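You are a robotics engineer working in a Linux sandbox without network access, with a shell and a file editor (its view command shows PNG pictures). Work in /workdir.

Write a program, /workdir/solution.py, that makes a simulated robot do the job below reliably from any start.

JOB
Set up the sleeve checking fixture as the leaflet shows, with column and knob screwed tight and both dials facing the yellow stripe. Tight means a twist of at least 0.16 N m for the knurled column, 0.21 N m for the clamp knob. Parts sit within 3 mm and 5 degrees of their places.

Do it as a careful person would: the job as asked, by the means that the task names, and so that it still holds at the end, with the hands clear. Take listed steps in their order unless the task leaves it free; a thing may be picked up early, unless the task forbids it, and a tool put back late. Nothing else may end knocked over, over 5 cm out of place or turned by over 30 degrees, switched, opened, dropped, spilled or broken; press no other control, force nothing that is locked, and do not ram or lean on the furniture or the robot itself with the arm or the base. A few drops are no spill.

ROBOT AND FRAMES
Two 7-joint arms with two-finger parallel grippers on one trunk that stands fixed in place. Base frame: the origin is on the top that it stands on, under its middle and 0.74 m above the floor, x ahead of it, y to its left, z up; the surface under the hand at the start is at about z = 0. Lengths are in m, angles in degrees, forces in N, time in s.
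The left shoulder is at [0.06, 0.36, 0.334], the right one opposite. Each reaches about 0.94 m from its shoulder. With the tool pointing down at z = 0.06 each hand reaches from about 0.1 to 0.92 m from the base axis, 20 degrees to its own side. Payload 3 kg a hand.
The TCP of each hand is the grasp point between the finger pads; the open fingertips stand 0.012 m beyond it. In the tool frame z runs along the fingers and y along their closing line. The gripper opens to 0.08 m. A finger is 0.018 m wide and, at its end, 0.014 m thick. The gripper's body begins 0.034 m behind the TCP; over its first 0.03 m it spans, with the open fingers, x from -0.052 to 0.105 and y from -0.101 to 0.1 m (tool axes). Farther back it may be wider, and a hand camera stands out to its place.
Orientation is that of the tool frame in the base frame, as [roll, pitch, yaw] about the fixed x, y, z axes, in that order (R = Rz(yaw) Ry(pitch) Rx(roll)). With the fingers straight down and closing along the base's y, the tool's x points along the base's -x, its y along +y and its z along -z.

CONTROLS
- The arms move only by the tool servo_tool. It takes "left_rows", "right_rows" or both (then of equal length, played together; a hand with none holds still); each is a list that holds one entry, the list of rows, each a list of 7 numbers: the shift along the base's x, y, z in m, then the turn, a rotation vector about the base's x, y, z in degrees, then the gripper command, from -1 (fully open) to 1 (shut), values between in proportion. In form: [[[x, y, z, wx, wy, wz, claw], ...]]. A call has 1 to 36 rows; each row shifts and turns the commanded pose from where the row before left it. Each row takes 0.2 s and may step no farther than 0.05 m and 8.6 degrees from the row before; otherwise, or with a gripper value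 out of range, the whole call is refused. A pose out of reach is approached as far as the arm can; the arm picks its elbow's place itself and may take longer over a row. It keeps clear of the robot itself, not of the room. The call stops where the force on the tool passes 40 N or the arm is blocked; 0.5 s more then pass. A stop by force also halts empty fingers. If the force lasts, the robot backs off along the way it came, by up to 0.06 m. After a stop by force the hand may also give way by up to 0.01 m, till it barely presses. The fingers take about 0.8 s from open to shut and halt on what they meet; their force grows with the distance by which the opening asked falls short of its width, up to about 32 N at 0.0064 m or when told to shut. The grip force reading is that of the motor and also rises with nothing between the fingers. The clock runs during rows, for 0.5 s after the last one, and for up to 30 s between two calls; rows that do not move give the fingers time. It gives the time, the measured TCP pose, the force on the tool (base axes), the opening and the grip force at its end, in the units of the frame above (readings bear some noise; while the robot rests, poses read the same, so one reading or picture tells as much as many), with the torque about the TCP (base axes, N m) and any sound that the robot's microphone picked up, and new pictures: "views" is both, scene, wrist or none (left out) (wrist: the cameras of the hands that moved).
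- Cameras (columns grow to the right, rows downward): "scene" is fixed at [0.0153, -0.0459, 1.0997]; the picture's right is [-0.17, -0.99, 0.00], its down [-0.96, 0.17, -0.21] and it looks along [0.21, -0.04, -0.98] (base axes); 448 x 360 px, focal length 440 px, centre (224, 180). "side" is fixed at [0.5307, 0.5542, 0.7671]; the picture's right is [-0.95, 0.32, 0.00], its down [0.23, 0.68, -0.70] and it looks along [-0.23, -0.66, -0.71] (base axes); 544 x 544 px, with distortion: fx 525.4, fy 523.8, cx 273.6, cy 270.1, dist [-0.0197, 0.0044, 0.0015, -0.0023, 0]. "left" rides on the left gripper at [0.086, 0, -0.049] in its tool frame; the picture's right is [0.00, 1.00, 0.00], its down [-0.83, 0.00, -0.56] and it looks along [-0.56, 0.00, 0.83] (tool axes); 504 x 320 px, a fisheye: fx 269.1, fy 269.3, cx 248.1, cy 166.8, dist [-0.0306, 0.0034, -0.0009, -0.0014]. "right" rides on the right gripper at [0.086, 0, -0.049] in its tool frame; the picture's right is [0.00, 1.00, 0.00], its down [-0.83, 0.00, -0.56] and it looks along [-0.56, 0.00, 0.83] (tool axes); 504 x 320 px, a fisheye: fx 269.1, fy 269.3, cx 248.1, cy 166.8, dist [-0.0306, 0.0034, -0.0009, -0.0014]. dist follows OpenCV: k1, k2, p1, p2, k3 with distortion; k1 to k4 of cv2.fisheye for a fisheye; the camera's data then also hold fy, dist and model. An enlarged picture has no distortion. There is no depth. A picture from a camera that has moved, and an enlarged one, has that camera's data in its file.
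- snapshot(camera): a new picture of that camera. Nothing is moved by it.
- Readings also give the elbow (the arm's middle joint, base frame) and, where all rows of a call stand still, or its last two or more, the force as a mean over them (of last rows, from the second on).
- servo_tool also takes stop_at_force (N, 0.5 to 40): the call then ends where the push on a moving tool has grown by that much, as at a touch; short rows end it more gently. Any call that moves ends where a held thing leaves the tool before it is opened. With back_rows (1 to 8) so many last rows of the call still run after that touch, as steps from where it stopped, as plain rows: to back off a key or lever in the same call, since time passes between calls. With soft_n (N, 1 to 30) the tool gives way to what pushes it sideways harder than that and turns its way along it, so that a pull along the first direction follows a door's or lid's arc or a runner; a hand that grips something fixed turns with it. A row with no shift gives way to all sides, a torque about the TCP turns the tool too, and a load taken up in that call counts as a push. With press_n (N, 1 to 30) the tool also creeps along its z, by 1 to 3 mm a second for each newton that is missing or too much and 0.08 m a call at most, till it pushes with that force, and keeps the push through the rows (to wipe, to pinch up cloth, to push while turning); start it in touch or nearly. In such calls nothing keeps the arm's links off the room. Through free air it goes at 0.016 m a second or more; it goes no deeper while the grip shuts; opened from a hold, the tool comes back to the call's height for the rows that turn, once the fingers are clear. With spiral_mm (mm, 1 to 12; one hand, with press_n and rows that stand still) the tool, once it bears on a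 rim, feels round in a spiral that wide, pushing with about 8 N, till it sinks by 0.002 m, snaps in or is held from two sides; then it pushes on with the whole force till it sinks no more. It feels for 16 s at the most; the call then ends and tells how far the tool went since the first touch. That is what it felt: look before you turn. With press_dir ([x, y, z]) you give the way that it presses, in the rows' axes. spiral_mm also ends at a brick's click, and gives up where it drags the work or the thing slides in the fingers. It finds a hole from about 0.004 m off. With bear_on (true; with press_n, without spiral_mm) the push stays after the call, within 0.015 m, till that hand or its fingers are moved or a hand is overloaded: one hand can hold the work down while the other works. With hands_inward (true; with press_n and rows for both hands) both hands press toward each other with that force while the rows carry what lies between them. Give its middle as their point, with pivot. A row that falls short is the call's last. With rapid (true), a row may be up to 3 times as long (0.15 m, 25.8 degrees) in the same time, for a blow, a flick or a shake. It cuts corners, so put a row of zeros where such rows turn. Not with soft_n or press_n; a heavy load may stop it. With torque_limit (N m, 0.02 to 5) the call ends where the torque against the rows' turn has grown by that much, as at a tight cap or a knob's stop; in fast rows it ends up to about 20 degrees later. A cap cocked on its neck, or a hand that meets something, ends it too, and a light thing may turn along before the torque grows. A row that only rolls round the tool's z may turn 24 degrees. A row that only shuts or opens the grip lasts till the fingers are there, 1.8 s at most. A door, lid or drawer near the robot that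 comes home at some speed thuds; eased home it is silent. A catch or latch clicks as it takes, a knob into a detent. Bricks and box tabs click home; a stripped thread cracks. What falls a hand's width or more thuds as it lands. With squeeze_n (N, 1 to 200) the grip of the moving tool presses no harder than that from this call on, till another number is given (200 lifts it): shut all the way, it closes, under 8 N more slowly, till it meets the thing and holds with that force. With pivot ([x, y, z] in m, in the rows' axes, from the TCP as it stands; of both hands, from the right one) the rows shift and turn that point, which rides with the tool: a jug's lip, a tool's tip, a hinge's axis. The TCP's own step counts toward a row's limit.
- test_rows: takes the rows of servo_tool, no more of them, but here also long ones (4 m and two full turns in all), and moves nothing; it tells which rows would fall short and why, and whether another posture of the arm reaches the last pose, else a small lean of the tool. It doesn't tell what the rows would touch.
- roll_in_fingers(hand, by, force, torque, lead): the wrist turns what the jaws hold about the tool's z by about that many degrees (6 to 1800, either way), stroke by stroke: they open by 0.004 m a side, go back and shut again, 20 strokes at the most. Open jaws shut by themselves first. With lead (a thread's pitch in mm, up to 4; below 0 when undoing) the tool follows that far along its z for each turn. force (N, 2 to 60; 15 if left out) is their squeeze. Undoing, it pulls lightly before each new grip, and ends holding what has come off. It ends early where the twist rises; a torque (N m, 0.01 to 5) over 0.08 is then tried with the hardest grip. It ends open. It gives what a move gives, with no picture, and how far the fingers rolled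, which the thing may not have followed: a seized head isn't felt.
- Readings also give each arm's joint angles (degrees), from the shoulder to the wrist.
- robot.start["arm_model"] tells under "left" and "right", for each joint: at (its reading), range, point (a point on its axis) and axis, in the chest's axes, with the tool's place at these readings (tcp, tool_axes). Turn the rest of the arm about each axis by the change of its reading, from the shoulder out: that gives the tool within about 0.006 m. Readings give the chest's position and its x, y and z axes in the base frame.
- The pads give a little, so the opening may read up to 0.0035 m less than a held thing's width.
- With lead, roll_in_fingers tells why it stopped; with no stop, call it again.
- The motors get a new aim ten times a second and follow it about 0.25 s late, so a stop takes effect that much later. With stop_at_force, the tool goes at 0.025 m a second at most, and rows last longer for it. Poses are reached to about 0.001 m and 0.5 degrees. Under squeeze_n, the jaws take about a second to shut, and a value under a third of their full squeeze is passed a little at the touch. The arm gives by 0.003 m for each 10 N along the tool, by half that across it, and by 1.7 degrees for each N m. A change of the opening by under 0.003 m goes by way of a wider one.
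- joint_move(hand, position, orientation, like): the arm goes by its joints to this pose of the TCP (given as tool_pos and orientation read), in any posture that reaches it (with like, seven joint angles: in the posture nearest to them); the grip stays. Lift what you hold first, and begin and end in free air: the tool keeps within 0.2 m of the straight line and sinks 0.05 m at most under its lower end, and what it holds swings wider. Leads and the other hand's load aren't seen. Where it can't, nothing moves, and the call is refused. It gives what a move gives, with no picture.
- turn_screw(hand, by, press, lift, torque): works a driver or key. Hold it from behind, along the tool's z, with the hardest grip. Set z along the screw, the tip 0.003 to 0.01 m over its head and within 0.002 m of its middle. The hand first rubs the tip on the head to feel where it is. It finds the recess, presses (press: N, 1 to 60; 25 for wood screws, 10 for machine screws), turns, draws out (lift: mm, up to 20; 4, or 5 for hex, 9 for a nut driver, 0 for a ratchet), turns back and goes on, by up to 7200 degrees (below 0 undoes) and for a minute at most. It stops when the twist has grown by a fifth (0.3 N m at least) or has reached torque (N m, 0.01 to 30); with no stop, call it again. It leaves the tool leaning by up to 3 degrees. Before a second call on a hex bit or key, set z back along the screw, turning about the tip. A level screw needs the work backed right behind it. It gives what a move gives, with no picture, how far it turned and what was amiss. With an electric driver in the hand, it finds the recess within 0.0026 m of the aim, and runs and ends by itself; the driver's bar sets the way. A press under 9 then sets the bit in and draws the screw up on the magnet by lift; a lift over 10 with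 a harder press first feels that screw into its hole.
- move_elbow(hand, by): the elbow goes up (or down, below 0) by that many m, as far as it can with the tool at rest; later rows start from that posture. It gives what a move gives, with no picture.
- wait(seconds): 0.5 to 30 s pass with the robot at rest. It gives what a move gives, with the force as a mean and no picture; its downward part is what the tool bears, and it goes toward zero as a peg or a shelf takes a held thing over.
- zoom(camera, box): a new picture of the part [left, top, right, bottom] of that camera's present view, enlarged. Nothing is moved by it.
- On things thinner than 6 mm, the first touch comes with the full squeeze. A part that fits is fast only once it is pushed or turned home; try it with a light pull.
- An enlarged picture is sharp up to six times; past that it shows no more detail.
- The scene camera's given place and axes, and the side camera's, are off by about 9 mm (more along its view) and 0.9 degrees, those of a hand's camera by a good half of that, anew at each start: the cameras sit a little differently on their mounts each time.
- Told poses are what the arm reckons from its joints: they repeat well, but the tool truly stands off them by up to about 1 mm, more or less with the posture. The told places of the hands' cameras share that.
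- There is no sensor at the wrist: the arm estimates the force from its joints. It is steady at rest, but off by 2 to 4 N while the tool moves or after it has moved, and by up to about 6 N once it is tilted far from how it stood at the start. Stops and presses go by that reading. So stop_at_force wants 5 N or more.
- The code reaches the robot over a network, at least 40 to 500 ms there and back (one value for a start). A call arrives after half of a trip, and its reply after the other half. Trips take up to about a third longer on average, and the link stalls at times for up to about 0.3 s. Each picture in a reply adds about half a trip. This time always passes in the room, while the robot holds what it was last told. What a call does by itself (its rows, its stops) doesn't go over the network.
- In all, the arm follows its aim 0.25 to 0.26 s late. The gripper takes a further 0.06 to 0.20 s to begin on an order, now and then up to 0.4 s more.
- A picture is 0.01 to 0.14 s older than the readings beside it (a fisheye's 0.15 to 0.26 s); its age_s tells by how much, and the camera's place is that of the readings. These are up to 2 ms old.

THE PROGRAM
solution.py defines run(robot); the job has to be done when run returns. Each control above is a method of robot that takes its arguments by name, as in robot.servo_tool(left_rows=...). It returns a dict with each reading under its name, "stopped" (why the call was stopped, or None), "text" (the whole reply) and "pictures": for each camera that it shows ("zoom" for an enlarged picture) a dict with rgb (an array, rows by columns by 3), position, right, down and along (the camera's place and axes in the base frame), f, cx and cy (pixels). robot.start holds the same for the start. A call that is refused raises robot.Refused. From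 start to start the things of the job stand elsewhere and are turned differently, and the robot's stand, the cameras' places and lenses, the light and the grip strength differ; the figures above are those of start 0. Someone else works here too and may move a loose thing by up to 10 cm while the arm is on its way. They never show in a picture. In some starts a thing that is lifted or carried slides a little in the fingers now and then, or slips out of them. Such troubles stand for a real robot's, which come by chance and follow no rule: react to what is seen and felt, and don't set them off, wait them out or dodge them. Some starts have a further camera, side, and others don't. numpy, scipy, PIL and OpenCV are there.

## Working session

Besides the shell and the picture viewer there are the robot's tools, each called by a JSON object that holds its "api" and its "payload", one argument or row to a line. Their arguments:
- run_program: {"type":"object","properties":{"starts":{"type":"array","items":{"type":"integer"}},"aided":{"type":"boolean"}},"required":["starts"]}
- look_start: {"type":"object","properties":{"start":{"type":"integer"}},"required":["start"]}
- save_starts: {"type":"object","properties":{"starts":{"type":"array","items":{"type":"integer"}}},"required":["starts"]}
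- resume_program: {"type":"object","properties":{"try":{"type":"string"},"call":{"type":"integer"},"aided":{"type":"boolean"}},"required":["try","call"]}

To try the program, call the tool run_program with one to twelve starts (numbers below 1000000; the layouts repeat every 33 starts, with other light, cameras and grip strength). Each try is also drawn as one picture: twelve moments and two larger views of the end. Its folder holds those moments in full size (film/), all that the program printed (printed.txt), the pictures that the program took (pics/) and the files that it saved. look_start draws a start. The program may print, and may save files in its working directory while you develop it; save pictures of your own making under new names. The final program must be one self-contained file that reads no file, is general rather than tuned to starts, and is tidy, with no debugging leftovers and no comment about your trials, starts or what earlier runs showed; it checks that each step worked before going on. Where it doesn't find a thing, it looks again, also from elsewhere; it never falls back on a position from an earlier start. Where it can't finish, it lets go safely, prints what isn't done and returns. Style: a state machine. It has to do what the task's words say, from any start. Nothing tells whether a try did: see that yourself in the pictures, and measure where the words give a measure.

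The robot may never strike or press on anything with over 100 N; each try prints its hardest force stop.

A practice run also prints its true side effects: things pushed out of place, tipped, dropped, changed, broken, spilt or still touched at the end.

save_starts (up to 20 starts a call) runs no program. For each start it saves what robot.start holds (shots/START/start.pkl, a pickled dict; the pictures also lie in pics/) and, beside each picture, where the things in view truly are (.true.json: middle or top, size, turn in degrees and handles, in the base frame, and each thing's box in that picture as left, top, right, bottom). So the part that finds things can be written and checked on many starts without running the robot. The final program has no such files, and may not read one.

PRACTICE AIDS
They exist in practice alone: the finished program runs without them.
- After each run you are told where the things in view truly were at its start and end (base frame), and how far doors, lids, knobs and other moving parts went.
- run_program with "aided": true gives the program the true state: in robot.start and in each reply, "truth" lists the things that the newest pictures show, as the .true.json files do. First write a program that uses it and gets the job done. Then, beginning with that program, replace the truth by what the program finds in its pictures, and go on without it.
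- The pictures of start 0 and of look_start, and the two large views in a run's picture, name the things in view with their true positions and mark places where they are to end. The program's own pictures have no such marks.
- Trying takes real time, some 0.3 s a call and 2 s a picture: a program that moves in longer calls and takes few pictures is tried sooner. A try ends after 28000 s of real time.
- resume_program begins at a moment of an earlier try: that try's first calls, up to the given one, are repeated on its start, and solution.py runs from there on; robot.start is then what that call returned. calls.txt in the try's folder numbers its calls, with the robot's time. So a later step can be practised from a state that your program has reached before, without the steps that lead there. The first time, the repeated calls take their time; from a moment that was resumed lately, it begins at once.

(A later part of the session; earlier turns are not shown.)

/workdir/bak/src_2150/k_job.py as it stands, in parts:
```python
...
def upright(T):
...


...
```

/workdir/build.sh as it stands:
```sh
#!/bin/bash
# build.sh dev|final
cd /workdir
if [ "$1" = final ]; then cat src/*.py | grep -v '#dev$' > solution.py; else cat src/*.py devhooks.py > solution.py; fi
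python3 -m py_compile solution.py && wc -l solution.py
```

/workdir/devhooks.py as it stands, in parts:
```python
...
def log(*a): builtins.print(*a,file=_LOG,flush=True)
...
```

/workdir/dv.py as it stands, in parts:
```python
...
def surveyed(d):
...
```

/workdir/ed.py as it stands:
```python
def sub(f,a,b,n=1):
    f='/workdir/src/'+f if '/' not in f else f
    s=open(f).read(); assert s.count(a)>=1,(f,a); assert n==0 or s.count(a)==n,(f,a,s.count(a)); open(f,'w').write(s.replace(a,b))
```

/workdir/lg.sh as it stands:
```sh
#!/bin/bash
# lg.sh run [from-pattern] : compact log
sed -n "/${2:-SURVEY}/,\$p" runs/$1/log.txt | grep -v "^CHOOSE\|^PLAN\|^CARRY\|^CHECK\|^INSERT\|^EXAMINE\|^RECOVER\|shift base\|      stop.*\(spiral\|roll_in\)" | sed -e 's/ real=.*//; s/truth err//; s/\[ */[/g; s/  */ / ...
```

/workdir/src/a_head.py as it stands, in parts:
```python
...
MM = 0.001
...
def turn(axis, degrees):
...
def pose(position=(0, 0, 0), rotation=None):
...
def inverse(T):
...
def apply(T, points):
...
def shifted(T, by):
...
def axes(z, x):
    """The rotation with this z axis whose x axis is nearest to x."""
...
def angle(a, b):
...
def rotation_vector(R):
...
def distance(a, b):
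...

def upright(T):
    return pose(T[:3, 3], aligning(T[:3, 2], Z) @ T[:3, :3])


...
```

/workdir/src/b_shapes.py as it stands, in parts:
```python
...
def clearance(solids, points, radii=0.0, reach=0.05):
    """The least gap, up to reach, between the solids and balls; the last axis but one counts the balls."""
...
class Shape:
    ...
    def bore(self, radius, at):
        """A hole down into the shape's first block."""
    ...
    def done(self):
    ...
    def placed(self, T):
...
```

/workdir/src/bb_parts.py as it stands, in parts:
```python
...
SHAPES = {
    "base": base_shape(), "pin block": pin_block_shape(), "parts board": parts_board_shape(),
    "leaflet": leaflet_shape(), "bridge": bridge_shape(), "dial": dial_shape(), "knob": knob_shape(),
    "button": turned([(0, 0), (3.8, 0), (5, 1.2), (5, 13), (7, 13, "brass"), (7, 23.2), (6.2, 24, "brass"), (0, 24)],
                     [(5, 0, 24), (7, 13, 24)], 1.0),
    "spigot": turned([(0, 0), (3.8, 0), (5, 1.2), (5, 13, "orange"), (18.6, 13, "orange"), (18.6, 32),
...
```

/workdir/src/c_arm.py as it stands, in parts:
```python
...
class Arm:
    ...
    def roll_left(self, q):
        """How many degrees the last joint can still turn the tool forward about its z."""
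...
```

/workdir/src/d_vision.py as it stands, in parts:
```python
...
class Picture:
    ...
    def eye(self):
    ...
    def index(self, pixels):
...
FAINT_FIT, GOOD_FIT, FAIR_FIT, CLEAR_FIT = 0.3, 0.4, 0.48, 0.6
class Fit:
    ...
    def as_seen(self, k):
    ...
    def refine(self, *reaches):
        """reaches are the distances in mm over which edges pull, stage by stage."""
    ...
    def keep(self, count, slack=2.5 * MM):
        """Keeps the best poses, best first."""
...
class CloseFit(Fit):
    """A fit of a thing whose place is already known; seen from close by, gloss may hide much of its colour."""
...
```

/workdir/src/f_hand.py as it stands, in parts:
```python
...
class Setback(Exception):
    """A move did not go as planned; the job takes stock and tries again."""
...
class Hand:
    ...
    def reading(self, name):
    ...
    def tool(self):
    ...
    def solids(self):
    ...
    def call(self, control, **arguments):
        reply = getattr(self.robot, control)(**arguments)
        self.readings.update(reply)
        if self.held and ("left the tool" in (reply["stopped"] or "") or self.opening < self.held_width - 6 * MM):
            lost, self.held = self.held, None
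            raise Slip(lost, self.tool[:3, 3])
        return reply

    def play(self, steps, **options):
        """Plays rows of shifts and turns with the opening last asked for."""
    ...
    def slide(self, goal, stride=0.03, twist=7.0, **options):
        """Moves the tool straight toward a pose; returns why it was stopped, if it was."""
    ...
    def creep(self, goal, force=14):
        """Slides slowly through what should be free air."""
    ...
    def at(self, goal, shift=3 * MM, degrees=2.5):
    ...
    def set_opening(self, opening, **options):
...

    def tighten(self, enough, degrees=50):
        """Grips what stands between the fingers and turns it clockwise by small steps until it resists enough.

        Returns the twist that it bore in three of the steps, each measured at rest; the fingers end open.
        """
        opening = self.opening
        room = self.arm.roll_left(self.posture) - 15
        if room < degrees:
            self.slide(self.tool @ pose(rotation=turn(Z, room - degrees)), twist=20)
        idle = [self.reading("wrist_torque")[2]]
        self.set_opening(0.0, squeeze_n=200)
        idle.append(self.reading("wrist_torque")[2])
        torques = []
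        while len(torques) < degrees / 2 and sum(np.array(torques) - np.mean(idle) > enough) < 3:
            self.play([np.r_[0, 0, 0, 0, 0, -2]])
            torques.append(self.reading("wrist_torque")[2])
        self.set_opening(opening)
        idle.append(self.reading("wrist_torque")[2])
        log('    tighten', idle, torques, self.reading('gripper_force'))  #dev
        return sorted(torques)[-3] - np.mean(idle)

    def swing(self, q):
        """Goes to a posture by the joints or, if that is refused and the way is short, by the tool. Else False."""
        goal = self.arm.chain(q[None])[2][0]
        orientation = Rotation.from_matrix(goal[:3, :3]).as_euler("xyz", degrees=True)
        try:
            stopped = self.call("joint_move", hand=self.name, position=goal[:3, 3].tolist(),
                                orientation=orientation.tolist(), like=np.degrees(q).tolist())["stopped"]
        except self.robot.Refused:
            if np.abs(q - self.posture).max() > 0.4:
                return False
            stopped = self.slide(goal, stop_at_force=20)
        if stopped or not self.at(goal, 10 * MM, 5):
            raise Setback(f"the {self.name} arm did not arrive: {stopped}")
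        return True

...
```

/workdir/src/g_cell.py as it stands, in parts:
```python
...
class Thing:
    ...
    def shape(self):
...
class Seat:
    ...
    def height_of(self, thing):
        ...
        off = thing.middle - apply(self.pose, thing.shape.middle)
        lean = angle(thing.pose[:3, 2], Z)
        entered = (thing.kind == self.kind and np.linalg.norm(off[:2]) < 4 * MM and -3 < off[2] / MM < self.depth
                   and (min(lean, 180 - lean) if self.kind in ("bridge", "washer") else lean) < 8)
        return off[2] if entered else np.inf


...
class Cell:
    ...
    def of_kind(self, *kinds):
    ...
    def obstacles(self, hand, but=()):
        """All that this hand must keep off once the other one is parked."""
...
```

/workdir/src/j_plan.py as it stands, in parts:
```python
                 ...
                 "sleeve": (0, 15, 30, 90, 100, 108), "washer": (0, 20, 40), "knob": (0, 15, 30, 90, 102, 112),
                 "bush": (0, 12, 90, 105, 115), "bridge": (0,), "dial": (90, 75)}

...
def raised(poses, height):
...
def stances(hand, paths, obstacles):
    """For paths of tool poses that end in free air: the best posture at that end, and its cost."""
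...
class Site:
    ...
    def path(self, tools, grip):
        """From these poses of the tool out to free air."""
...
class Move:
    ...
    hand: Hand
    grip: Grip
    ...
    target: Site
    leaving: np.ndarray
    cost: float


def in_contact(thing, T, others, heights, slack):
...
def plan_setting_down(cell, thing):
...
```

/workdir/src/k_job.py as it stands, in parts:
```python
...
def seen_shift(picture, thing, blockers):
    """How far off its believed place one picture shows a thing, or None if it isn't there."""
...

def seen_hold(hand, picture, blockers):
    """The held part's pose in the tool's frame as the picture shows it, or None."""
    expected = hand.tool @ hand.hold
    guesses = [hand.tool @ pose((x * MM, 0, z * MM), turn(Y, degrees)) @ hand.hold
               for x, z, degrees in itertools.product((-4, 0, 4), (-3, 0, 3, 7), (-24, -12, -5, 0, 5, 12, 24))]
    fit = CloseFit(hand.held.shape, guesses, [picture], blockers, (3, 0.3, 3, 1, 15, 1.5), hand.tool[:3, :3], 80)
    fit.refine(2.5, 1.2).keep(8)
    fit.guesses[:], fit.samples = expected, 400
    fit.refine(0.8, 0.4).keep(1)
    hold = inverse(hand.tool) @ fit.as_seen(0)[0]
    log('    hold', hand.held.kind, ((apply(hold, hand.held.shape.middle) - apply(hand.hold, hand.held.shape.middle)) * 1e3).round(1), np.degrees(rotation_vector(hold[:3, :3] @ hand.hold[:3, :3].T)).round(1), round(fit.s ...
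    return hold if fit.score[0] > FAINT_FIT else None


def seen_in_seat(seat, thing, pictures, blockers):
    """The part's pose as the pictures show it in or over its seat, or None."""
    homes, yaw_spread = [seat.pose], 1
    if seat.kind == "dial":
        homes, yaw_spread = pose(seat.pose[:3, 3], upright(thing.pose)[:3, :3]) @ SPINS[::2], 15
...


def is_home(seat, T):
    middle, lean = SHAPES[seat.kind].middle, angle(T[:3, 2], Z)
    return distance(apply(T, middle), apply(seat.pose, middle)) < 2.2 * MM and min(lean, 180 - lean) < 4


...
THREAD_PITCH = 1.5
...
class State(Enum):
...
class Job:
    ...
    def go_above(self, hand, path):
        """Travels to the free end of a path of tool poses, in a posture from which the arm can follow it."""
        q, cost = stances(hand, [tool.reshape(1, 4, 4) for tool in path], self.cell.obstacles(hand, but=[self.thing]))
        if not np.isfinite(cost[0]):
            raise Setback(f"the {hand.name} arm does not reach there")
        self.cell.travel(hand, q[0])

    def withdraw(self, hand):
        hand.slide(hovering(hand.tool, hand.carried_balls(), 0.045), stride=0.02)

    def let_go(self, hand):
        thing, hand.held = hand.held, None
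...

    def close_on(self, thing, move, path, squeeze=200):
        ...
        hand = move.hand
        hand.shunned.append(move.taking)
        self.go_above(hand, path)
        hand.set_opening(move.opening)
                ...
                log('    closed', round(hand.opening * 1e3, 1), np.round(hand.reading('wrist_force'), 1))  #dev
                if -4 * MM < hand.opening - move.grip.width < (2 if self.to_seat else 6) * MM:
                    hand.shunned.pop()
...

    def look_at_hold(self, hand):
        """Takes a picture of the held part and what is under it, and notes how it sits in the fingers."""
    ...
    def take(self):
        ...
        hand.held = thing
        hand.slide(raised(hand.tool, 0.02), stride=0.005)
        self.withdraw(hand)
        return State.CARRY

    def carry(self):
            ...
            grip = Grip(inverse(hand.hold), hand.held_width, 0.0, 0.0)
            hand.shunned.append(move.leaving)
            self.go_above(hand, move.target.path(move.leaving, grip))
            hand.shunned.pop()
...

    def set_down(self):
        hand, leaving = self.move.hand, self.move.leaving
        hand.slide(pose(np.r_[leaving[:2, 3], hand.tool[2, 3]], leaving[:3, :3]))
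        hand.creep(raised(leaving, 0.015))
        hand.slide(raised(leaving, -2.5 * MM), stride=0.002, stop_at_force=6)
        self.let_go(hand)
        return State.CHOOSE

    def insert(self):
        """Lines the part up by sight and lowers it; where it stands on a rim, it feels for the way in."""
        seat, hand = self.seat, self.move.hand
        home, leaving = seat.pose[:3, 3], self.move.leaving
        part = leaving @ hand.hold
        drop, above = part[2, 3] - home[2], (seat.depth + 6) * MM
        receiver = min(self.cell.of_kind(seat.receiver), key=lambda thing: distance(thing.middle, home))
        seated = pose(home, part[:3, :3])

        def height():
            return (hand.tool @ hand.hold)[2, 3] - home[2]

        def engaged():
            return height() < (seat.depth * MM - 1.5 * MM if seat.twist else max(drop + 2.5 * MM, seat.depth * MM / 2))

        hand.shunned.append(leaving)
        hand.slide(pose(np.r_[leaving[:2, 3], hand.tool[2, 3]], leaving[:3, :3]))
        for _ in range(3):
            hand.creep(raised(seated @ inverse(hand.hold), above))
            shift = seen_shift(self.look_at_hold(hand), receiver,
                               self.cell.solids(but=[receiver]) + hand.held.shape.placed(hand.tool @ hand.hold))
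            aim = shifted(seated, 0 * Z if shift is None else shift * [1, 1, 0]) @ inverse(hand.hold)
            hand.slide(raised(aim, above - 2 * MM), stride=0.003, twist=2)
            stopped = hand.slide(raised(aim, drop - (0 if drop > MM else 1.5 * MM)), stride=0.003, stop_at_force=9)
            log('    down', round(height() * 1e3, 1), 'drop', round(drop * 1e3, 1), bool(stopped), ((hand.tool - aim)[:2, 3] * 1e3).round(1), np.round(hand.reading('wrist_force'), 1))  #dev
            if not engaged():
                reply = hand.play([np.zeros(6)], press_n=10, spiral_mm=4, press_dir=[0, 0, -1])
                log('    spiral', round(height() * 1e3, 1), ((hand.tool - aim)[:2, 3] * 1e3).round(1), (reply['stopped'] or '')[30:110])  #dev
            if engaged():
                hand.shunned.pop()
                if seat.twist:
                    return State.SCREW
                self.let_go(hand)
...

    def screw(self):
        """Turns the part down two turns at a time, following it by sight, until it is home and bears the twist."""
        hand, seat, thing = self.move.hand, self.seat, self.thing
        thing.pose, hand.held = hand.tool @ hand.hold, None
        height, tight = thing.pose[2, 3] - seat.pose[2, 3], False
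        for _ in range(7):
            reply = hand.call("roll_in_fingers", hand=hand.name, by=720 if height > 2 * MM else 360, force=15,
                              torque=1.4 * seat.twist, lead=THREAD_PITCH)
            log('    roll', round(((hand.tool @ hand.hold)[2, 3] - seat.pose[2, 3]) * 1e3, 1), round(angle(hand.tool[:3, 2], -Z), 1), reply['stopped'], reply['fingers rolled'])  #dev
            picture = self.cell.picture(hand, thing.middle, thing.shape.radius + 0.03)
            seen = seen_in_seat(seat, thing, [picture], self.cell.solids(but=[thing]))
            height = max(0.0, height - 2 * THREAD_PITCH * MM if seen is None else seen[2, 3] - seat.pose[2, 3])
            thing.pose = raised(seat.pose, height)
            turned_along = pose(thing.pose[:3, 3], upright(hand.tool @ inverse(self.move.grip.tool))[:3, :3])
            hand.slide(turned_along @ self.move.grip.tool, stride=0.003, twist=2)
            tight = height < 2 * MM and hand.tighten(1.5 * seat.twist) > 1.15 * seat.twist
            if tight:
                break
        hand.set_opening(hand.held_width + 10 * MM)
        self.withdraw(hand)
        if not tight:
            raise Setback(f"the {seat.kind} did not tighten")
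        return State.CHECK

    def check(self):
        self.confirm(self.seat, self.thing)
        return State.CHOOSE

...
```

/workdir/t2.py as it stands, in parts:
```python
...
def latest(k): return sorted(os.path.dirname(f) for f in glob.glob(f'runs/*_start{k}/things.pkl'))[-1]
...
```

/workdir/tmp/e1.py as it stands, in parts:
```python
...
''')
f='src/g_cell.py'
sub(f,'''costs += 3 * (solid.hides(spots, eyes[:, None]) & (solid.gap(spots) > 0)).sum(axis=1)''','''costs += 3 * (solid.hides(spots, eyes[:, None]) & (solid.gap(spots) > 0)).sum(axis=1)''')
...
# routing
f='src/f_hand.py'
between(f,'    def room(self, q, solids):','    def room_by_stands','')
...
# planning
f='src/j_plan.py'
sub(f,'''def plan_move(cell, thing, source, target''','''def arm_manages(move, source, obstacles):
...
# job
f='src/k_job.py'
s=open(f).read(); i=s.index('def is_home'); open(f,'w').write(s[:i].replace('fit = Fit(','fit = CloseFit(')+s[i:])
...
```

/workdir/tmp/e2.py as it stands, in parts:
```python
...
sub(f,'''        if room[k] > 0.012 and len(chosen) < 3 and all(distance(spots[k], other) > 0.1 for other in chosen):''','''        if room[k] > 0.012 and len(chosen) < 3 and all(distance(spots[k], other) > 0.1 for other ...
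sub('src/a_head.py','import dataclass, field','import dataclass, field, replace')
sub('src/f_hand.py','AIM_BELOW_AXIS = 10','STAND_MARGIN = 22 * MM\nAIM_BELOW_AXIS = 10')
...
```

```bash
cd /workdir && export PYTHONPATH=.:$PYTHONPATH && sed -n '/^def clearance/,/^$/p' src/b_shapes.py && python3 - <<'E'
from ed import sub
import re
s=open('src/f_hand.py').read()
a=s.index('    def tighten('); b=s.index('    def swing(')
s=s[:a]+'''    def pinches(self, width):
        return self.opening > 0.85 * width - 1.5 * MM

    def twists(self, count):
        """Turns the tool clockwise by small steps; returns the twist on it at rest after each."""
        return [self.play([np.r_[0, 0, 0, 0, 0, -2]])[f"{self.name}_wrist_torque"][2] for _ in range(count)]

    def tighten(self):
        """Grips what stands between the open fingers and turns it on as hard as they can; returns the twist it bore."""
        opening, lacking = self.opening, 110 - self.arm.roll_left(self.posture)
        if lacking > 0:
            self.slide(self.tool @ pose(rotation=turn(Z, -lacking)), twist=20)
        self.set_opening(0.0, squeeze_n=200)
        self.play([np.r_[0, 0, 0, 0, 0, -4]] * 12)
        loaded = self.twists(14)
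        self.set_opening(opening)
        idle = self.twists(8)
        log('    tighten', round(np.mean(sorted(loaded)[-6:]) - np.mean(idle), 2), loaded, idle)  #dev
        return np.mean(sorted(loaded)[-6:]) - np.mean(idle)

'''+s[b:]
s=s.replace('''or self.opening < self.held_width - 6 * MM):''','''or not self.pinches(self.held_width)):''')
open('src/f_hand.py','w').write(s)
s=open('src/k_job.py').read()
a=s.index('    def screw('); b=s.index('    def check(')
s=s[:a]+'''    def screw(self):
        """Turns the part down two turns at a time, following it by sight, until it is home and bears the twist."""
        hand, seat, thing, grip = self.move.hand, self.seat, self.thing, self.move.grip
        thing.pose, hand.held = hand.tool @ hand.hold, None
        height, tight = thing.pose[2, 3] - seat.pose[2, 3], False
        for _ in range(8):
            last_turns = height < 1.5 * THREAD_PITCH * MM
            reply = hand.call("roll_in_fingers", hand=hand.name, by=720, force=15, torque=1.4 * seat.twist,
                              lead=THREAD_PITCH * (0.3 if last_turns else 1))
            hand.set_opening(grip.width + 12 * MM)
            log('    roll', round(((hand.tool @ hand.hold)[2, 3] - seat.pose[2, 3]) * 1e3, 1), round(angle(hand.tool[:3, 2], -Z), 1), reply['stopped'], reply['fingers rolled'])  #dev
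            picture = self.cell.picture(hand, thing.middle, thing.shape.radius + 0.03)
            seen = seen_in_seat(seat, thing, [picture], self.cell.solids(but=[thing]))
            height = max(0.0, height - 2 * THREAD_PITCH * MM if seen is None else seen[2, 3] - seat.pose[2, 3])
            thing.pose = raised(seat.pose, height)
            hand.slide(pose(thing.pose[:3, 3], upright(hand.tool @ inverse(grip.tool))[:3, :3]) @ grip.tool,
                       stride=0.003, twist=2)
            tight = last_turns and height < 2 * MM and hand.tighten() > 1.1 * seat.twist
            if tight:
                break
        self.withdraw(hand)
        if not tight:
            raise Setback(f"the {seat.kind} did not tighten")
        return State.CHECK

'''+s[b:]
open('src/k_job.py','w').write(s)
sub('src/k_job.py','''                if -4 * MM < hand.opening - move.grip.width < (2 if self.to_seat else 6) * MM:''','''                if hand.pinches(move.grip.width) and hand.opening < move.grip.width + (2 if self.to_seat else 6) * MM:''')
sub('src/k_job.py','''        """Travels to the free end of a path of tool poses, in a posture from which the arm can follow it."""
        q, cost = stances(hand, [tool.reshape(1, 4, 4) for tool in path], self.cell.obstacles(hand, but=[self.thing]))
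''','''        """Travels to the free end of a path of tool poses, in a posture from which the arm can follow it.

        The path's other end is shunned from now on, unless the work there is done.
        """
        q, cost = stances(hand, [tool.reshape(1, 4, 4) for tool in path], self.cell.obstacles(hand, but=[self.thing]))
        hand.shunned.append(path[0].reshape(4, 4))
''')
sub('src/k_job.py','''        hand.shunned.append(move.taking)
''','')
sub('src/k_job.py','''            hand.shunned.append(move.leaving)
            self.go_above''','''            self.go_above''')
sub('src/k_job.py','''        hand.slide(raised(hand.tool, 0.02), stride=0.005)
''','''        sidesteps = 5 * MM * np.array([0 * X, *map(heading, range(0, 360, 45))])
        room = clearance(self.cell.fixed[1:], apply(thing.pose, thing.shape.skin) + sidesteps[:, None], 0, 5 * MM)
        hand.slide(shifted(hand.tool, sidesteps[room.argmax()] + 0.02 * Z), stride=0.005)
''')
sub('src/k_job.py','''        def engaged():
            return height() < (seat.depth * MM - 1.5 * MM if seat.twist else max(drop + 2.5 * MM, seat.depth * MM / 2))
''','''        def engaged(caught=False):
            if seat.twist:
                return height() < (seat.depth - (0.3 if caught else 1.5)) * MM
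            return height() < max(drop + 2.5 * MM, seat.depth * MM / 2)
''')
sub('src/k_job.py','''            if not engaged():
                reply = hand.play([np.zeros(6)], press_n=10, spiral_mm=4, press_dir=[0, 0, -1])
                log('    spiral', round(height() * 1e3, 1), ((hand.tool - aim)[:2, 3] * 1e3).round(1), (reply['stopped'] or '')[30:110])  #dev
            if engaged():
''','''            felt = ""
            if not engaged():
                felt = hand.play([np.zeros(6)], press_n=10, spiral_mm=4, press_dir=[0, 0, -1])["stopped"] or ""
                log('    spiral', round(height() * 1e3, 1), ((hand.tool - aim)[:2, 3] * 1e3).round(1), felt[30:110])  #dev
            if engaged("held from two sides" in felt):
''')
E
grep -h "    spiral" runs/03[14]*/log.txt | cut -c1-140 | sed 's/\[.*\]//' | awk '{$2=""; print}' | sort | uniq -c; grep -h -A1 "^SCREW" -B3 runs/034*/log.txt | grep "down\|spiral" | awk '{print $2}' | tr '\n' ' '; ./build.sh dev
```

```text
def clearance(solids, points, radii=0.0, reach=0.05):
    """The least gap, up to reach, between the solids and balls; the last axis but one counts the balls."""
    gaps = np.full(points.shape[:-1], reach)
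    flat = points.reshape(-1, 3)
    low, high = flat.min(axis=0), flat.max(axis=0)
    for solid in solids:
        extent = np.abs(solid.pose[:3, :3]) @ solid.half + reach + np.max(radii)
        if (solid.pose[:3, 3] + extent > low).all() and (solid.pose[:3, 3] - extent < high).all():
            gaps = np.minimum(gaps, solid.gap(points) - radii)
    return gaps.min(axis=-1)

      1 spiral 
     16 spiral  it sank and bears again, or is held from two sides; the commanded pose is now t
     17 spiral  it sank and bears again, or is held from two sides; the commanded pose is now th
5.7 8.9 7.0 8.9 6.0 9.1 6.1 8.8 8.6 8.8 5.6 8.9 5.9 9.3 6.8 9.4 7.0 9.0 5.1 9.0 2694 solution.py
```

```bash
cd /workdir && for d in runs/03[14]*; do awk -v d=$(basename $d) '/^INSERT/{k=$2} /^    down/{dn=$2" drop "$4} /^    spiral/{print d,k,"down",dn,"spiral",$2,$3,$4,$5}' $d/log.txt; done | cut -c1-90
```

```text
031_start0 spigot down 12.3 drop 1.5 spiral 0.8 [-0.7 0.3] it
031_start12 knob down 9.5 drop -0.0 spiral 9.6 [1.1 0.1] it
031_start12 bush down 10.1 drop 0.0 spiral 2.4 [1. 2.5] it
031_start12 dial down 36.7 drop 0.0 spiral -0.7 [0.4 0.1] it
031_start4 knob down 9.5 drop 0.0 spiral 9.4 [ 0.9 -0.1]
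031_start4 bush down 9.6 drop 0.0 spiral -1.4 [-0.1 0.1] it
031_start7 bush down 10.9 drop 1.5 spiral 1.5 [0.6 2.2] it
031_start7 bush down 10.6 drop 0.0 spiral -0.6 [-1.4 0.7] it
031_start7 dial down 36.9 drop 0.0 spiral -0.5 [ 0.2 -1.4]
031_start7 dial down 25.7 drop -0.0 spiral -8.3 [ 3.8 -1.
031_start7 dial down 26.7 drop -0.0 spiral -21.0 [-1.8 1.2] it
034_start14 bush down 9.9 drop 0.0 spiral -1.3 [0.8 0.6] it
034_start14 dial down 36.5 drop 0.0 spiral -3.0 [-0. -2.9] 
034_start17 bush down 11.3 drop 0.0 spiral 0.7 [0.2 1.9] it
034_start17 bush down 11.3 drop 1.5 spiral 0.4 [0. 1.1] it
034_start28 washer down 16.5 drop -0.0 spiral -0.8 [-0.5 -1.2] it
034_start28 knob down 9.7 drop 0.0 spiral 9.7 [-0.1 -0.5] it
034_start28 knob down 10.0 drop 0.0 spiral 10.0 [ 0.3 -0.1]
034_start28 knob down 9.9 drop 0.0 spiral 9.8 [ 0.3 -0.6]
034_start28 bush down 10.3 drop 1.5 spiral -0.4 [ 0. -2.]
034_start34 bush down 11.4 drop 4.5 spiral 2.5 [-1.2 1.3] it
034_start34 dial down 37.5 drop 0.0 spiral 26.2 [0.4 2.8] it
034_start34 dial down 37.5 drop 0.0 spiral 27.5 [ 0.8 -1.1]
034_start35 bridge down 24.8 drop 0.0 spiral -0.0 [ 0.7 -2.7]
034_start35 bush down 10.2 drop 0.0 spiral -1.7 [-0.7 1.3] it
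034_start36 button down 13.5 drop 0.0 spiral 0.7 [2.3 0.8] it
034_start38 button down 12.2 drop -0.0 spiral -0.2 [ 1.9 -1.1]
034_start43 bridge down 21.6 drop 0.0 spiral 0.7 [ 0.5 -0.8]
034_start43 bush down 9.9 drop 0.0 spiral 4.2 [1.3 3.3] it
034_start43 bush down 10.4 drop 0.0 spiral 0.2 [ 0. -0.4]
034_start9 washer down 17.0 drop 0.0 spiral -0.6 [-0.1 -0.1] it
034_start9 bush down 11.0 drop 0.0 spiral 1.0 [-0.2 -0.9] it
034_start9 bush down 10.5 drop -0.0 spiral -1.0 [1.8 1.1] it
034_start9 dial down 37.1 drop 0.0 spiral -1.0 [-1.3 0.4] it
```

```bash
cd /workdir && ./lg.sh 031_start7 | grep -B9 -A12 "spiral -8.3" | cut -c1-150; ./lg.sh 034_start34 | grep -B7 -A14 "spiral 26.2" | cut -c1-150
```

```text
 examine dial 0.63 [0.44 -0.32 0.009] -> [0.4405 -0.3208 0.0086] tilt 89 [210, 211] [210, 211] False | [-1.5 0.2 -0.4] tilt 90 yaw 45.0
TAKE dial t=2361
 plan right tilt -36 cost 11.2 open 8.0 to_seat True pad [31.1 0. 61.6] leave [0.3487 0.1381 0.1321]
 shift dial [1.6 0.5 -0. ] 0.52 212
 closed 42.6 [0.5 2.5 1.7]
 hold dial [3.5 0.3 1.8] [-0. 3.9 0.1] 0.38 213 42.6
 hold dial [0.1 0.1 -0. ] [-0. -0.1 0.1] 0.37 214 42.6
 shift bush [-0.9 -0.1 0.9] 0.44 214
 down 25.7 drop -0.0 True [0.7 0.3] [-0.5 3.2 2.3]
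 spiral -8.3 [3.8 -1. ] it sank and bears again, or is held from two sides; the commanded pose is now t
 seated dial [-0. -0. 12.] 0.7 0.1 [0.89] [215] | [1.4 -53.6 -8.5] tilt 0 yaw -119.0
 seated dial [0. 0. 11.5] 0.8 0.07 [1.78] [215, 216] | [1.4 -53.6 -8.5] tilt 0 yaw -119.0
 seated dial [-0.4 -0.1 9.1] 1.4 0.1 [2.65] [215, 216, 217] | [1.4 -53.6 -8.5] tilt 0 yaw -119.0
 examine dial 0.15 [0.341 0.142 0.101] -> [0.3378 0.1422 0.1306] tilt 6 [218, 219] [218, 219] False | [-2.2 -53.8 20.6] tilt 0 yaw -119.0
 candidate dial 0.46 [0.475 0.199 0.021] | [-14.8 -8.2 12.2] tilt 90 yaw 4.0
 examine dial 0.64 [0.475 0.199 0.021] -> [0.4895 0.2082 0.0084] tilt 89 [221, 222] [221, 222] False | [-0.5 1.2 -0.6] tilt 90 yaw 4.0
 examine dial 0.59 [0.489 0.208 0.009] -> [0.4897 0.2079 0.0086] tilt 89 [223, 224] [223, 224] False | [-0.3 0.9 -0.4] tilt 90 yaw 4.0
TAKE dial t=2460
 plan right tilt 0.0 cost 0.6 open 6.7 to_seat False pad [-34.6 53. 29.9] leave [0.5402 -0.3428 0.0252]
 shift dial [0.4 0.3 0.5] 0.59 225
 closed 39.8 [2.8 1. 2.3]
 hold dial [-0.7 0.5 2.5] [-0.4 3.2 0.6] 0.64 226 39.5
 plan left tilt -36 cost 10.3 open 8.0 to_seat True pad [31.1 0. 61.6] leave [0.3495 0.191 0.1321]
 shift dial [0.1 0.1 0.2] 0.6 171
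 closed 42.7 [-0.2 -0.3 -1.5]
 hold dial [-0.4 0.2 -1.1] [-0.2 -5.1 0.2] 0.58 172 42.7
 hold dial [-0.3 0. 0.1] [0.1 -1.1 -0.2] 0.6 173 42.7
 shift bush [-0.2 0.5 0.5] 0.58 173
 down 37.5 drop 0.0 True [0.6 0.4] [-0.9 -0.8 -0.3]
 spiral 26.2 [0.4 2.8] it sank and bears again, or is held from two sides; the commanded pose is now th
 hold dial [0.2 0.1 -1.3] [-0.2 8.8 0.2] 0.55 174 42.7
 shift bush [-0.3 0.2 0.4] 0.57 174
 down 37.5 drop 0.0 True [0. 0.2] [0.1 -0.7 -0.1]
 spiral 27.5 [0.8 -1.1] it sank and bears again, or is held from two sides; the commanded pose is now th
 hold dial [2.8 -0.1 -2.1] [-0. 8.6 0.1] 0.54 175 42.7
 shift bush [-0.4 0.2 0.6] 0.56 175
 down 0.2 drop 0.0 False [-0.7 0.2] [-0.2 0. 4.3]
 seated dial [-0. 0.1 -0.2] 0.4 0.52 [0.82] [176] | [-0.2 -0.1 -0. ] tilt 0 yaw -120.0
 examine dial 0.66 [0.255 -0.142 0.017] -> [0.2546 -0.1417 0.0162] tilt 90 [177, 178] [177, 178] False | [-1.4 -0.7 -0.8] tilt 90 yaw -51.0
TAKE dial t=1622
 plan left tilt -72 cost 11.9 open 8.0 to_seat True pad [56.9 0. 28.8] leave [0.3468 0.1366 0.127 ]
 shift dial [0.2 -0.4 -0.1] 0.57 179
 closed 42.9 [0.7 1.8 -1.6]
 hold dial [-0.6 0. -0.4] [-0. 0.6 0.1] 0.52 180 42.9
```

```bash
cd /workdir && export PYTHONPATH=.:$PYTHONPATH && sed -n '/^class Fit/,$p' src/d_vision.py
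```

```text
class Fit:
    """Draws many guesses of a shape's pose onto the pictures' edges at once.

    spread tells how far the truth may lie from a guess, in mm and degrees along and about the axes
    of frame. Each picture may be off as a whole by a little; that shift is fitted too.
    """

    colour_credit = 0.2

    def __init__(self, shape, guesses, pictures, blockers=(), spread=FREE, frame=np.eye(3), samples=120):
        self.shape, self.pictures, self.blockers, self.samples = shape, list(pictures), list(blockers), samples
        self.guesses = np.array(guesses)
        self.poses = self.guesses.copy()
        self.shifts = np.zeros((len(self.poses), len(self.pictures), 3))
        spread = np.r_[np.multiply(spread[:3], MM), np.radians(spread[3:])]
        both = np.kron(np.eye(2), frame)
        self.trust = both @ np.diag(spread ** -2.0) @ both.T

    def middles(self, poses):
        return poses[:, :3, :3] @ self.shape.middle + poses[:, :3, 3]

    def as_seen(self, k):
        poses = self.poses.copy()
        poses[:, :3, 3] += self.shifts[:, k]
        return poses

    def local_eye(self, k):
        return np.einsum("hji,hj->hi", self.poses[:, :3, :3], self.pictures[k].eye - self.poses[:, :3, 3])

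    def edges_in(self, k, count):
        """Edge samples that picture k should show of each pose, and their weights; all of them would sum to 1."""
        shape, eye = self.shape, self.local_eye(k)
        one, other = (eye @ n.T > dot(shape.points, n) for n in (shape.one, shape.other))
        weight = np.where(one != other, 1.0, one * shape.crease)
        chosen = np.argsort(weight == 0, axis=1, kind="stable")[:, :min(count, (weight > 0).sum(axis=1).max() + 1)]
        weight, points = np.take_along_axis(weight, chosen, axis=1), shape.points[chosen]
        weight[shape.hides_own(points, eye[:, None])] = 0
        weight /= weight.sum(axis=1, keepdims=True) + 1e-9
        return points, shape.directions[chosen], weight * self.pictures[k].shows(apply_all(self.as_seen(k), points),
                                                                                 self.blockers)

    def match(self, k, points, directions):
        world = apply_all(self.as_seen(k), points)
        return world, *self.pictures[k].match(world, apply_all(self.poses, directions, False), self.shape.loose)

    def pixel_size(self, k):
        return np.linalg.norm(self.middles(self.poses) - self.pictures[k].eye, axis=1)[:, None] / self.pictures[k].f

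    def refine(self, *reaches):
        """reaches are the distances in mm over which edges pull, stage by stage."""
        for reach in reaches:
            samples = [self.edges_in(k, self.samples) for k in range(len(self.pictures))]
            for _ in range(3):
                self.step(samples, reach * MM)
        return self

    def step(self, samples, reach):
        middles = self.middles(self.poses)
        back = np.hstack([self.middles(self.guesses) - middles,
                          rotation_vector(self.guesses[:, :3, :3] @ self.poses[:, :3, :3].transpose(0, 2, 1))])
        damping = np.diag(np.r_[np.ones(3), np.full(3, self.shape.radius ** 2)]) * 0.3 / reach ** 2
        A, b = np.tile(self.trust + damping, (len(middles), 1, 1)), back @ self.trust
        eliminated = []
        for k, (points, directions, weight) in enumerate(samples):
            world, away, across, slope = self.match(k, points, directions)
            J = np.concatenate([slope, np.cross(world - middles[:, None], slope)], axis=-1)
            weight = weight / (1 + away ** 2 / (reach ** 2 + self.pixel_size(k) ** 2)) ** 2 / EDGE_ERROR ** 2
            H = (J * weight[..., None]).transpose(0, 2, 1) @ J
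            g = np.einsum("hnk,hn->hk", J, weight * across)
            firmness = self.pictures[k].doubt ** -2
            give = np.linalg.inv(H[:, :3, :3] + firmness * np.eye(3))
            own = (give @ (g[:, :3] - firmness * self.shifts[:, k])[..., None])[..., 0]
            A += H - H[:, :, :3] @ give @ H[:, :3]
            b += g - (H[:, :, :3] @ own[..., None])[..., 0]
            eliminated.append((own, give @ H[:, :3]))
        step = np.linalg.solve(A, b[..., None])
        for k, (own, coupling) in enumerate(eliminated):
            self.shifts[:, k] += own - (coupling @ step)[..., 0]
        self.poses[:, :3, :3] = Rotation.from_rotvec(step[:, 3:, 0]).as_matrix() @ self.poses[:, :3, :3]
        self.poses[:, :3, 3] = middles + step[:, :3, 0] - self.poses[:, :3, :3] @ self.shape.middle

    def edge_scores(self, slack=2.5 * MM):
        """For each pose: the share of its visible edges that is found, and how many whole views that rests on."""
        found, seen = np.zeros((2, len(self.poses)))
        for k in range(len(self.pictures)):
            points, directions, weight = self.edges_in(k, 2 * self.samples)
            away = self.match(k, points, directions)[1]
            close = np.exp(-0.5 * away ** 2 / (self.pixel_size(k) ** 2 + (0.2 * MM) ** 2))
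            found += (weight * close).sum(axis=1) / (1 + (np.linalg.norm(self.shifts[:, k], axis=1) / slack) ** 4)
            seen += weight.sum(axis=1)
        return found / (seen + 0.15), seen

    def colour_scores(self):
        """For each pose: the share of its visible faces that has the right colour."""
        right, seen = np.full((2, len(self.poses)), 1e-3)
        for k, picture in enumerate(self.pictures):
            eye = self.local_eye(k)[:, None]
            for colour, (points, normals) in self.shape.patches.items():
                facing = dot(unit(eye - points), normals)
                local = np.broadcast_to(points, (len(eye), *points.shape))
                world = apply_all(self.as_seen(k), local)
                classes = picture.colours[picture.index(picture.project(world)[0])]
                weight = facing * ((facing > 0.3) & ~self.shape.hides_own(local, eye) & (classes != GLARE)
                                   & picture.shows(world, self.blockers))
                right += (weight * np.isin(classes, COLOURS[colour])).sum(axis=1)
                seen += weight.sum(axis=1)
        return right / seen

    def spine_scores(self):
        """For each pose: the share of its visible spine along which some edge runs."""
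        found, seen = np.ones((2, len(self.poses)))
        points = np.tile(self.shape.spine, (len(self.poses), 1, 1))
        for k, picture in enumerate(self.pictures if points.size else ()):
            world, away, _, _ = self.match(k, points, np.broadcast_to(Z, points.shape))
            shown = picture.shows(world, self.blockers) & ~self.shape.hides_own(points, self.local_eye(k)[:, None])
            found += (shown & (away < 2.5 * MM)).sum(axis=1)
            seen += shown.sum(axis=1)
        return found / seen

    def scores(self, slack=2.5 * MM):
        """How well the pictures bear out each pose; one upside down or sunk into the table is less likely."""
        on_its_head = self.poses[:, 2, 2] < -0.7
        lowest = (self.poses[:, 2, :3] @ self.shape.points[:200].T).min(axis=1) + self.poses[:, 2, 3]
        return (self.edge_scores(slack)[0] * np.minimum(1.0, self.colour_credit + self.colour_scores())
                * (0.7 + 0.3 * self.spine_scores()) * (1 - 0.1 * on_its_head)
                * np.interp(lowest, [-25 * MM, -8 * MM], [0.5, 1.0]))

    def keep(self, count, slack=2.5 * MM):
        """Keeps the best poses, best first."""
        self.score = self.scores(slack)
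        best = np.argsort(-self.score)[:count]
        self.guesses, self.poses, self.shifts, self.score = (
            values[best] for values in (self.guesses, self.poses, self.shifts, self.score))
        return self


class CloseFit(Fit):
    """A fit of a thing whose place is already known; seen from close by, gloss may hide much of its colour."""
    colour_credit = 0.55
```

```bash
cd /workdir && export PYTHONPATH=.:$PYTHONPATH && python3 - <<'E'
from ed import sub
s=open('src/k_job.py').read()
a=s.index('def seen_hold('); b=s.index('def seen_in_seat(')
s=s[:a]+'''def seen_hold(hand, picture, blockers):
    """The held part's pose in the tool's frame as the picture shows it, or None. A small slip is tried first."""
    for xs, zs, turns, least in (((-4, 0, 4), (-3, 0, 3, 7), (-24, -12, -5, 0, 5, 12, 24), FAINT_FIT),
                                 ((-10, 0, 10), (-10, 0, 10), range(0, 360, 15), FAIR_FIT)):
        guesses = [hand.tool @ pose((x * MM, 0, z * MM), turn(Y, degrees)) @ hand.hold
                   for x, z, degrees in itertools.product(xs, zs, turns)]
        fit = CloseFit(hand.held.shape, guesses, [picture], blockers, (3, 0.3, 3, 1, 15, 1.5), hand.tool[:3, :3], 80)
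        fit.refine(2.5, 1.2).keep(8)
        fit.guesses[:], fit.samples = hand.tool @ hand.hold if least == FAINT_FIT else fit.poses, 400
        fit.refine(0.8, 0.4).keep(1)
        hold = inverse(hand.tool) @ fit.as_seen(0)[0]
        log('    hold', hand.held.kind, ((apply(hold, hand.held.shape.middle) - apply(hand.hold, hand.held.shape.middle)) * 1e3).round(1), np.degrees(rotation_vector(hold[:3, :3] @ hand.hold[:3, :3].T)).round(1), round(fit.score[0], 2), picture.n, round(hand.opening * 1e3, 1))  #dev
        if fit.score[0] > least:
            return hold
    return None


'''+s[b:]
a=s.index('    def set_down('); b=s.index('    def screw(')
s=s[:a]+'''    def set_down(self):
        hand, leaving = self.move.hand, self.move.leaving
        hand.shunned.append(leaving)
        hand.slide(pose(np.r_[leaving[:2, 3], hand.tool[2, 3]], leaving[:3, :3]))
        touched = hand.slide(raised(leaving, 0.015), stop_at_force=14)
        if not hand.at(raised(leaving, 0.015), 30 * MM if touched else 4 * MM, 4):
            raise Setback(f"the {hand.name} hand was held up")
        if not touched:
            hand.slide(raised(leaving, -2.5 * MM), stride=0.002, stop_at_force=6)
        hand.shunned.pop()
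        self.let_go(hand)
        return State.CHOOSE

    def line_up(self):
        """Brings the part just over its seat and looks at both; the tool's pose that then puts it home."""
        seat, hand, leaving = self.seat, self.move.hand, self.move.leaving
        seated = pose(seat.pose[:3, 3], (leaving @ hand.hold)[:3, :3])
        receiver = min(self.cell.of_kind(seat.receiver), key=lambda thing: distance(thing.middle, seated[:3, 3]))
        hand.slide(pose(np.r_[leaving[:2, 3], hand.tool[2, 3]], leaving[:3, :3]))
        hand.creep(raised(seated @ inverse(hand.hold), (seat.depth + 6) * MM))
        shift = seen_shift(self.look_at_hold(hand), receiver,
                           self.cell.solids(but=[receiver]) + hand.held.shape.placed(hand.tool @ hand.hold))
        return shifted(seated, 0 * Z if shift is None else shift * [1, 1, 0]) @ inverse(hand.hold)

    def lower(self, aim, drop):
        """Lowers the part and, where it stands on a rim, feels for the way in; True once it is in."""
        seat, hand = self.seat, self.move.hand
        depth = seat.depth * MM
        hand.slide(raised(aim, depth + 4 * MM), stride=0.003, twist=2)
        stopped = hand.slide(raised(aim, drop if drop > MM else -1.5 * MM), stride=0.003, stop_at_force=9)
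        heights = [np.inf, (hand.tool @ hand.hold)[2, 3] - seat.pose[2, 3]]
        log('    down', round(heights[-1] * 1e3, 1), 'drop', round(drop * 1e3, 1), bool(stopped), ((hand.tool - aim)[:2, 3] * 1e3).round(1), np.round(hand.reading('wrist_force'), 1))  #dev
        inside = depth - 1.5 * MM if seat.twist else max(drop + 2.5 * MM, depth / 2)
        while inside < heights[-1] < heights[-2] - 3 * MM:
            hand.play([np.zeros(6)], press_n=10, spiral_mm=4 if heights[-1] > depth - 8 * MM else 2.5,
                      press_dir=[0, 0, -1])
            log('    spiral', round(((hand.tool @ hand.hold)[2, 3] - seat.pose[2, 3]) * 1e3, 1), ((hand.tool - aim)[:2, 3] * 1e3).round(1))  #dev
            self.look_at_hold(hand)
            heights.append((hand.tool @ hand.hold)[2, 3] - seat.pose[2, 3])
        return -5 * MM < heights[-1] < inside + MM and angle((hand.tool @ hand.hold)[:3, 2], Z) % 165 < 15

    def insert(self):
        """Puts the part in its seat; where that fails, it is lifted for another go, and later gripped anew."""
        seat, move, hand = self.seat, self.move, self.move.hand
        drop = (move.leaving @ hand.hold)[2, 3] - seat.pose[2, 3]
        hand.shunned.append(move.leaving)
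        aim = self.line_up()
        if hand.at(aim, seat.depth * MM + 0.02, 10) and self.lower(aim, drop):
            hand.shunned.pop()
            if seat.twist:
                return State.SCREW
            self.let_go(hand)
            return State.CHECK
        move.failures += 1
        if move.failures > 2:
            raise Setback(f"the {seat.kind} does not go in")
        self.lift(hand)
        return State.CARRY

'''+s[b:]
s=s.replace('''        sidesteps = 5 * MM * np.array([0 * X, *map(heading, range(0, 360, 45))])
        room = clearance(self.cell.fixed[1:], apply(thing.pose, thing.shape.skin) + sidesteps[:, None], 0, 5 * MM)
        hand.slide(shifted(hand.tool, sidesteps[room.argmax()] + 0.02 * Z), stride=0.005)
        self.withdraw(hand)
''','''        self.lift(hand)
''')
s=s.replace('''    def let_go(self, hand):''','''    def lift(self, hand):
        """Lifts the held part, gently at first, and a little away from a stand that it touches."""
        sidesteps = 5 * MM * np.array([0 * X, *map(heading, range(0, 360, 45))])
        skin = apply(hand.tool @ hand.hold, hand.held.shape.skin)
        room = clearance(self.cell.fixed[1:], skin + sidesteps[:, None], 0, 5 * MM)
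        hand.slide(shifted(hand.tool, sidesteps[room.argmax()] + 0.02 * Z), stride=0.005)
        self.withdraw(hand)

    def let_go(self, hand):''')
open('src/k_job.py','w').write(s)
sub('src/j_plan.py','''    leaving: np.ndarray
    cost: float
''','''    leaving: np.ndarray
    cost: float
    failures: int = 0
''')
sub('src/k_job.py','''        return -5 * MM < heights[-1] < inside + MM and angle((hand.tool @ hand.hold)[:3, 2], Z) % 165 < 15
''','''        return -5 * MM < heights[-1] < inside + MM and lean(hand.tool @ hand.hold) < 12
''')
sub('src/a_head.py','''def upright(T):''','''def lean(T):
    """How many degrees the pose's z axis is off the vertical, either way up."""
    return min(angle(T[:3, 2], Z), angle(T[:3, 2], -Z))


def upright(T):''')
sub('src/k_job.py','''    middle, lean = SHAPES[seat.kind].middle, angle(T[:3, 2], Z)
    return distance(apply(T, middle), apply(seat.pose, middle)) < 2.2 * MM and min(lean, 180 - lean) < 4''','''    middle = SHAPES[seat.kind].middle
    return distance(apply(T, middle), apply(seat.pose, middle)) < 2.2 * MM and lean(T) < 4''')
sub('src/g_cell.py','''        lean = angle(thing.pose[:3, 2], Z)
        entered = (thing.kind == self.kind and np.linalg.norm(off[:2]) < 4 * MM and -3 < off[2] / MM < self.depth
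                   and (min(lean, 180 - lean) if self.kind in ("bridge", "washer") else lean) < 8)''','''        entered = (thing.kind == self.kind and np.linalg.norm(off[:2]) < 4 * MM and -3 < off[2] / MM < self.depth
                   and lean(thing.pose) < 8 and (thing.pose[2, 2] > 0 or self.kind in ("bridge", "washer")))''')
E
grep -n "lean\b" src/*.py | grep -v '"""' | cut -c1-160
```

```text
src/a_head.py:89:def lean(T):
src/g_cell.py:55:                   and lean(thing.pose) < 8 and (thing.pose[2, 2] > 0 or self.kind in ("bridge", "washer")))
src/h_find.py:132:# Round rims that betray a part: kind, radius, the rim's pose on the part, the ways in which it may lean
src/h_find.py:212:            yield middle, [pose(middle + along * (end - 0.092 * np.sign(end)), axes(Z, np.cross(along, Z)) @ lean)
src/h_find.py:214:                           for lean in (np.eye(3), turn(X, 15), turn(X, -15), turn(Y, 25), turn(Y, -25), turn(Y, 90))]
src/j_plan.py:294:    shape, lean = thing.shape, angle(thing.pose[:3, 2], Z)
src/j_plan.py:296:    tilts = [tilt for tilt in RESTING_TILTS[thing.kind] if tilt <= 90 or lean > 135]
src/k_job.py:48:    return distance(apply(T, middle), apply(seat.pose, middle)) < 2.2 * MM and lean(T) < 4
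src/k_job.py:354:        return -5 * MM < heights[-1] < inside + MM and lean(hand.tool @ hand.hold) < 12
```

```bash
cd /workdir && export PYTHONPATH=.:$PYTHONPATH OMP_NUM_THREADS=1 OPENBLAS_NUM_THREADS=1 && python3 - <<'E'
from ed import sub
sub('src/h_find.py','''axes(Z, np.cross(along, Z)) @ lean)''','''axes(Z, np.cross(along, Z)) @ R)''')
sub('src/h_find.py','''for lean in (np.eye(3), turn(X, 15)''','''for R in (np.eye(3), turn(X, 15)''')
sub('src/j_plan.py','''    shape, lean = thing.shape, angle(thing.pose[:3, 2], Z)
''','''    shape, on_its_head = thing.shape, angle(thing.pose[:3, 2], Z) > 135
''')
sub('src/j_plan.py','''tilt <= 90 or lean > 135]''','''tilt <= 90 or on_its_head]''')
sub('src/j_plan.py','''"bridge": (0,), "dial": (90, 75)}''','''"bridge": (0, 60), "dial": (90, 75)}''')
E
cat t5.py; cat > tmp/b1.py <<'E'
from dv import *
from t2 import latest
j,c=surveyed(latest(0))
b=c.of_kind('bridge')[0]
for xy,yaw in (((0.2,-0.1),30),((0.5,0.3),100)):
    R=turn(Z,yaw)@turn(Y,90); b.pose=pose(np.r_[xy,0.014]-R@b.shape.middle,R)
    c.things=[t for t in c.things if t is b or not t.shape.loose or distance(t.middle,b.middle)>0.13]
    t=time.time(); m=plan_setting_down(c,b)
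    print(m and (m.hand.name,m.grip.width,round(angle((m.leaving@inverse(m.grip.tool))[:3,2],Z)),m.leaving[:3,3].round(3)),time.time()-t)
E
python3 tmp/b1.py; ./build.sh dev
```

```text
from dv import *
from t2 import latest
ims=[]
for a in sys.argv[1:]:
    k,kind,*n=a.split(':'); j,c=surveyed(latest(int(k)))
    t=c.of_kind(kind)[0] if not n else min(c.of_kind(kind),key=lambda t:distance(t.middle[:2],[float(v) for v in n]))
    built(j,c,kind); print(a,t.middle.round(4),round(tilt(t),1),why(c,t)); ims.append(topview(c,t.middle,size=300,text=a))
grid(ims,4)
('left', np.float64(0.012), 60, array([ 0.161, -0.002,  0.024])) 5.744547128677368
('left', np.float64(0.012), 60, array([0.541, 0.322, 0.025])) 4.562739133834839
2718 solution.py
```

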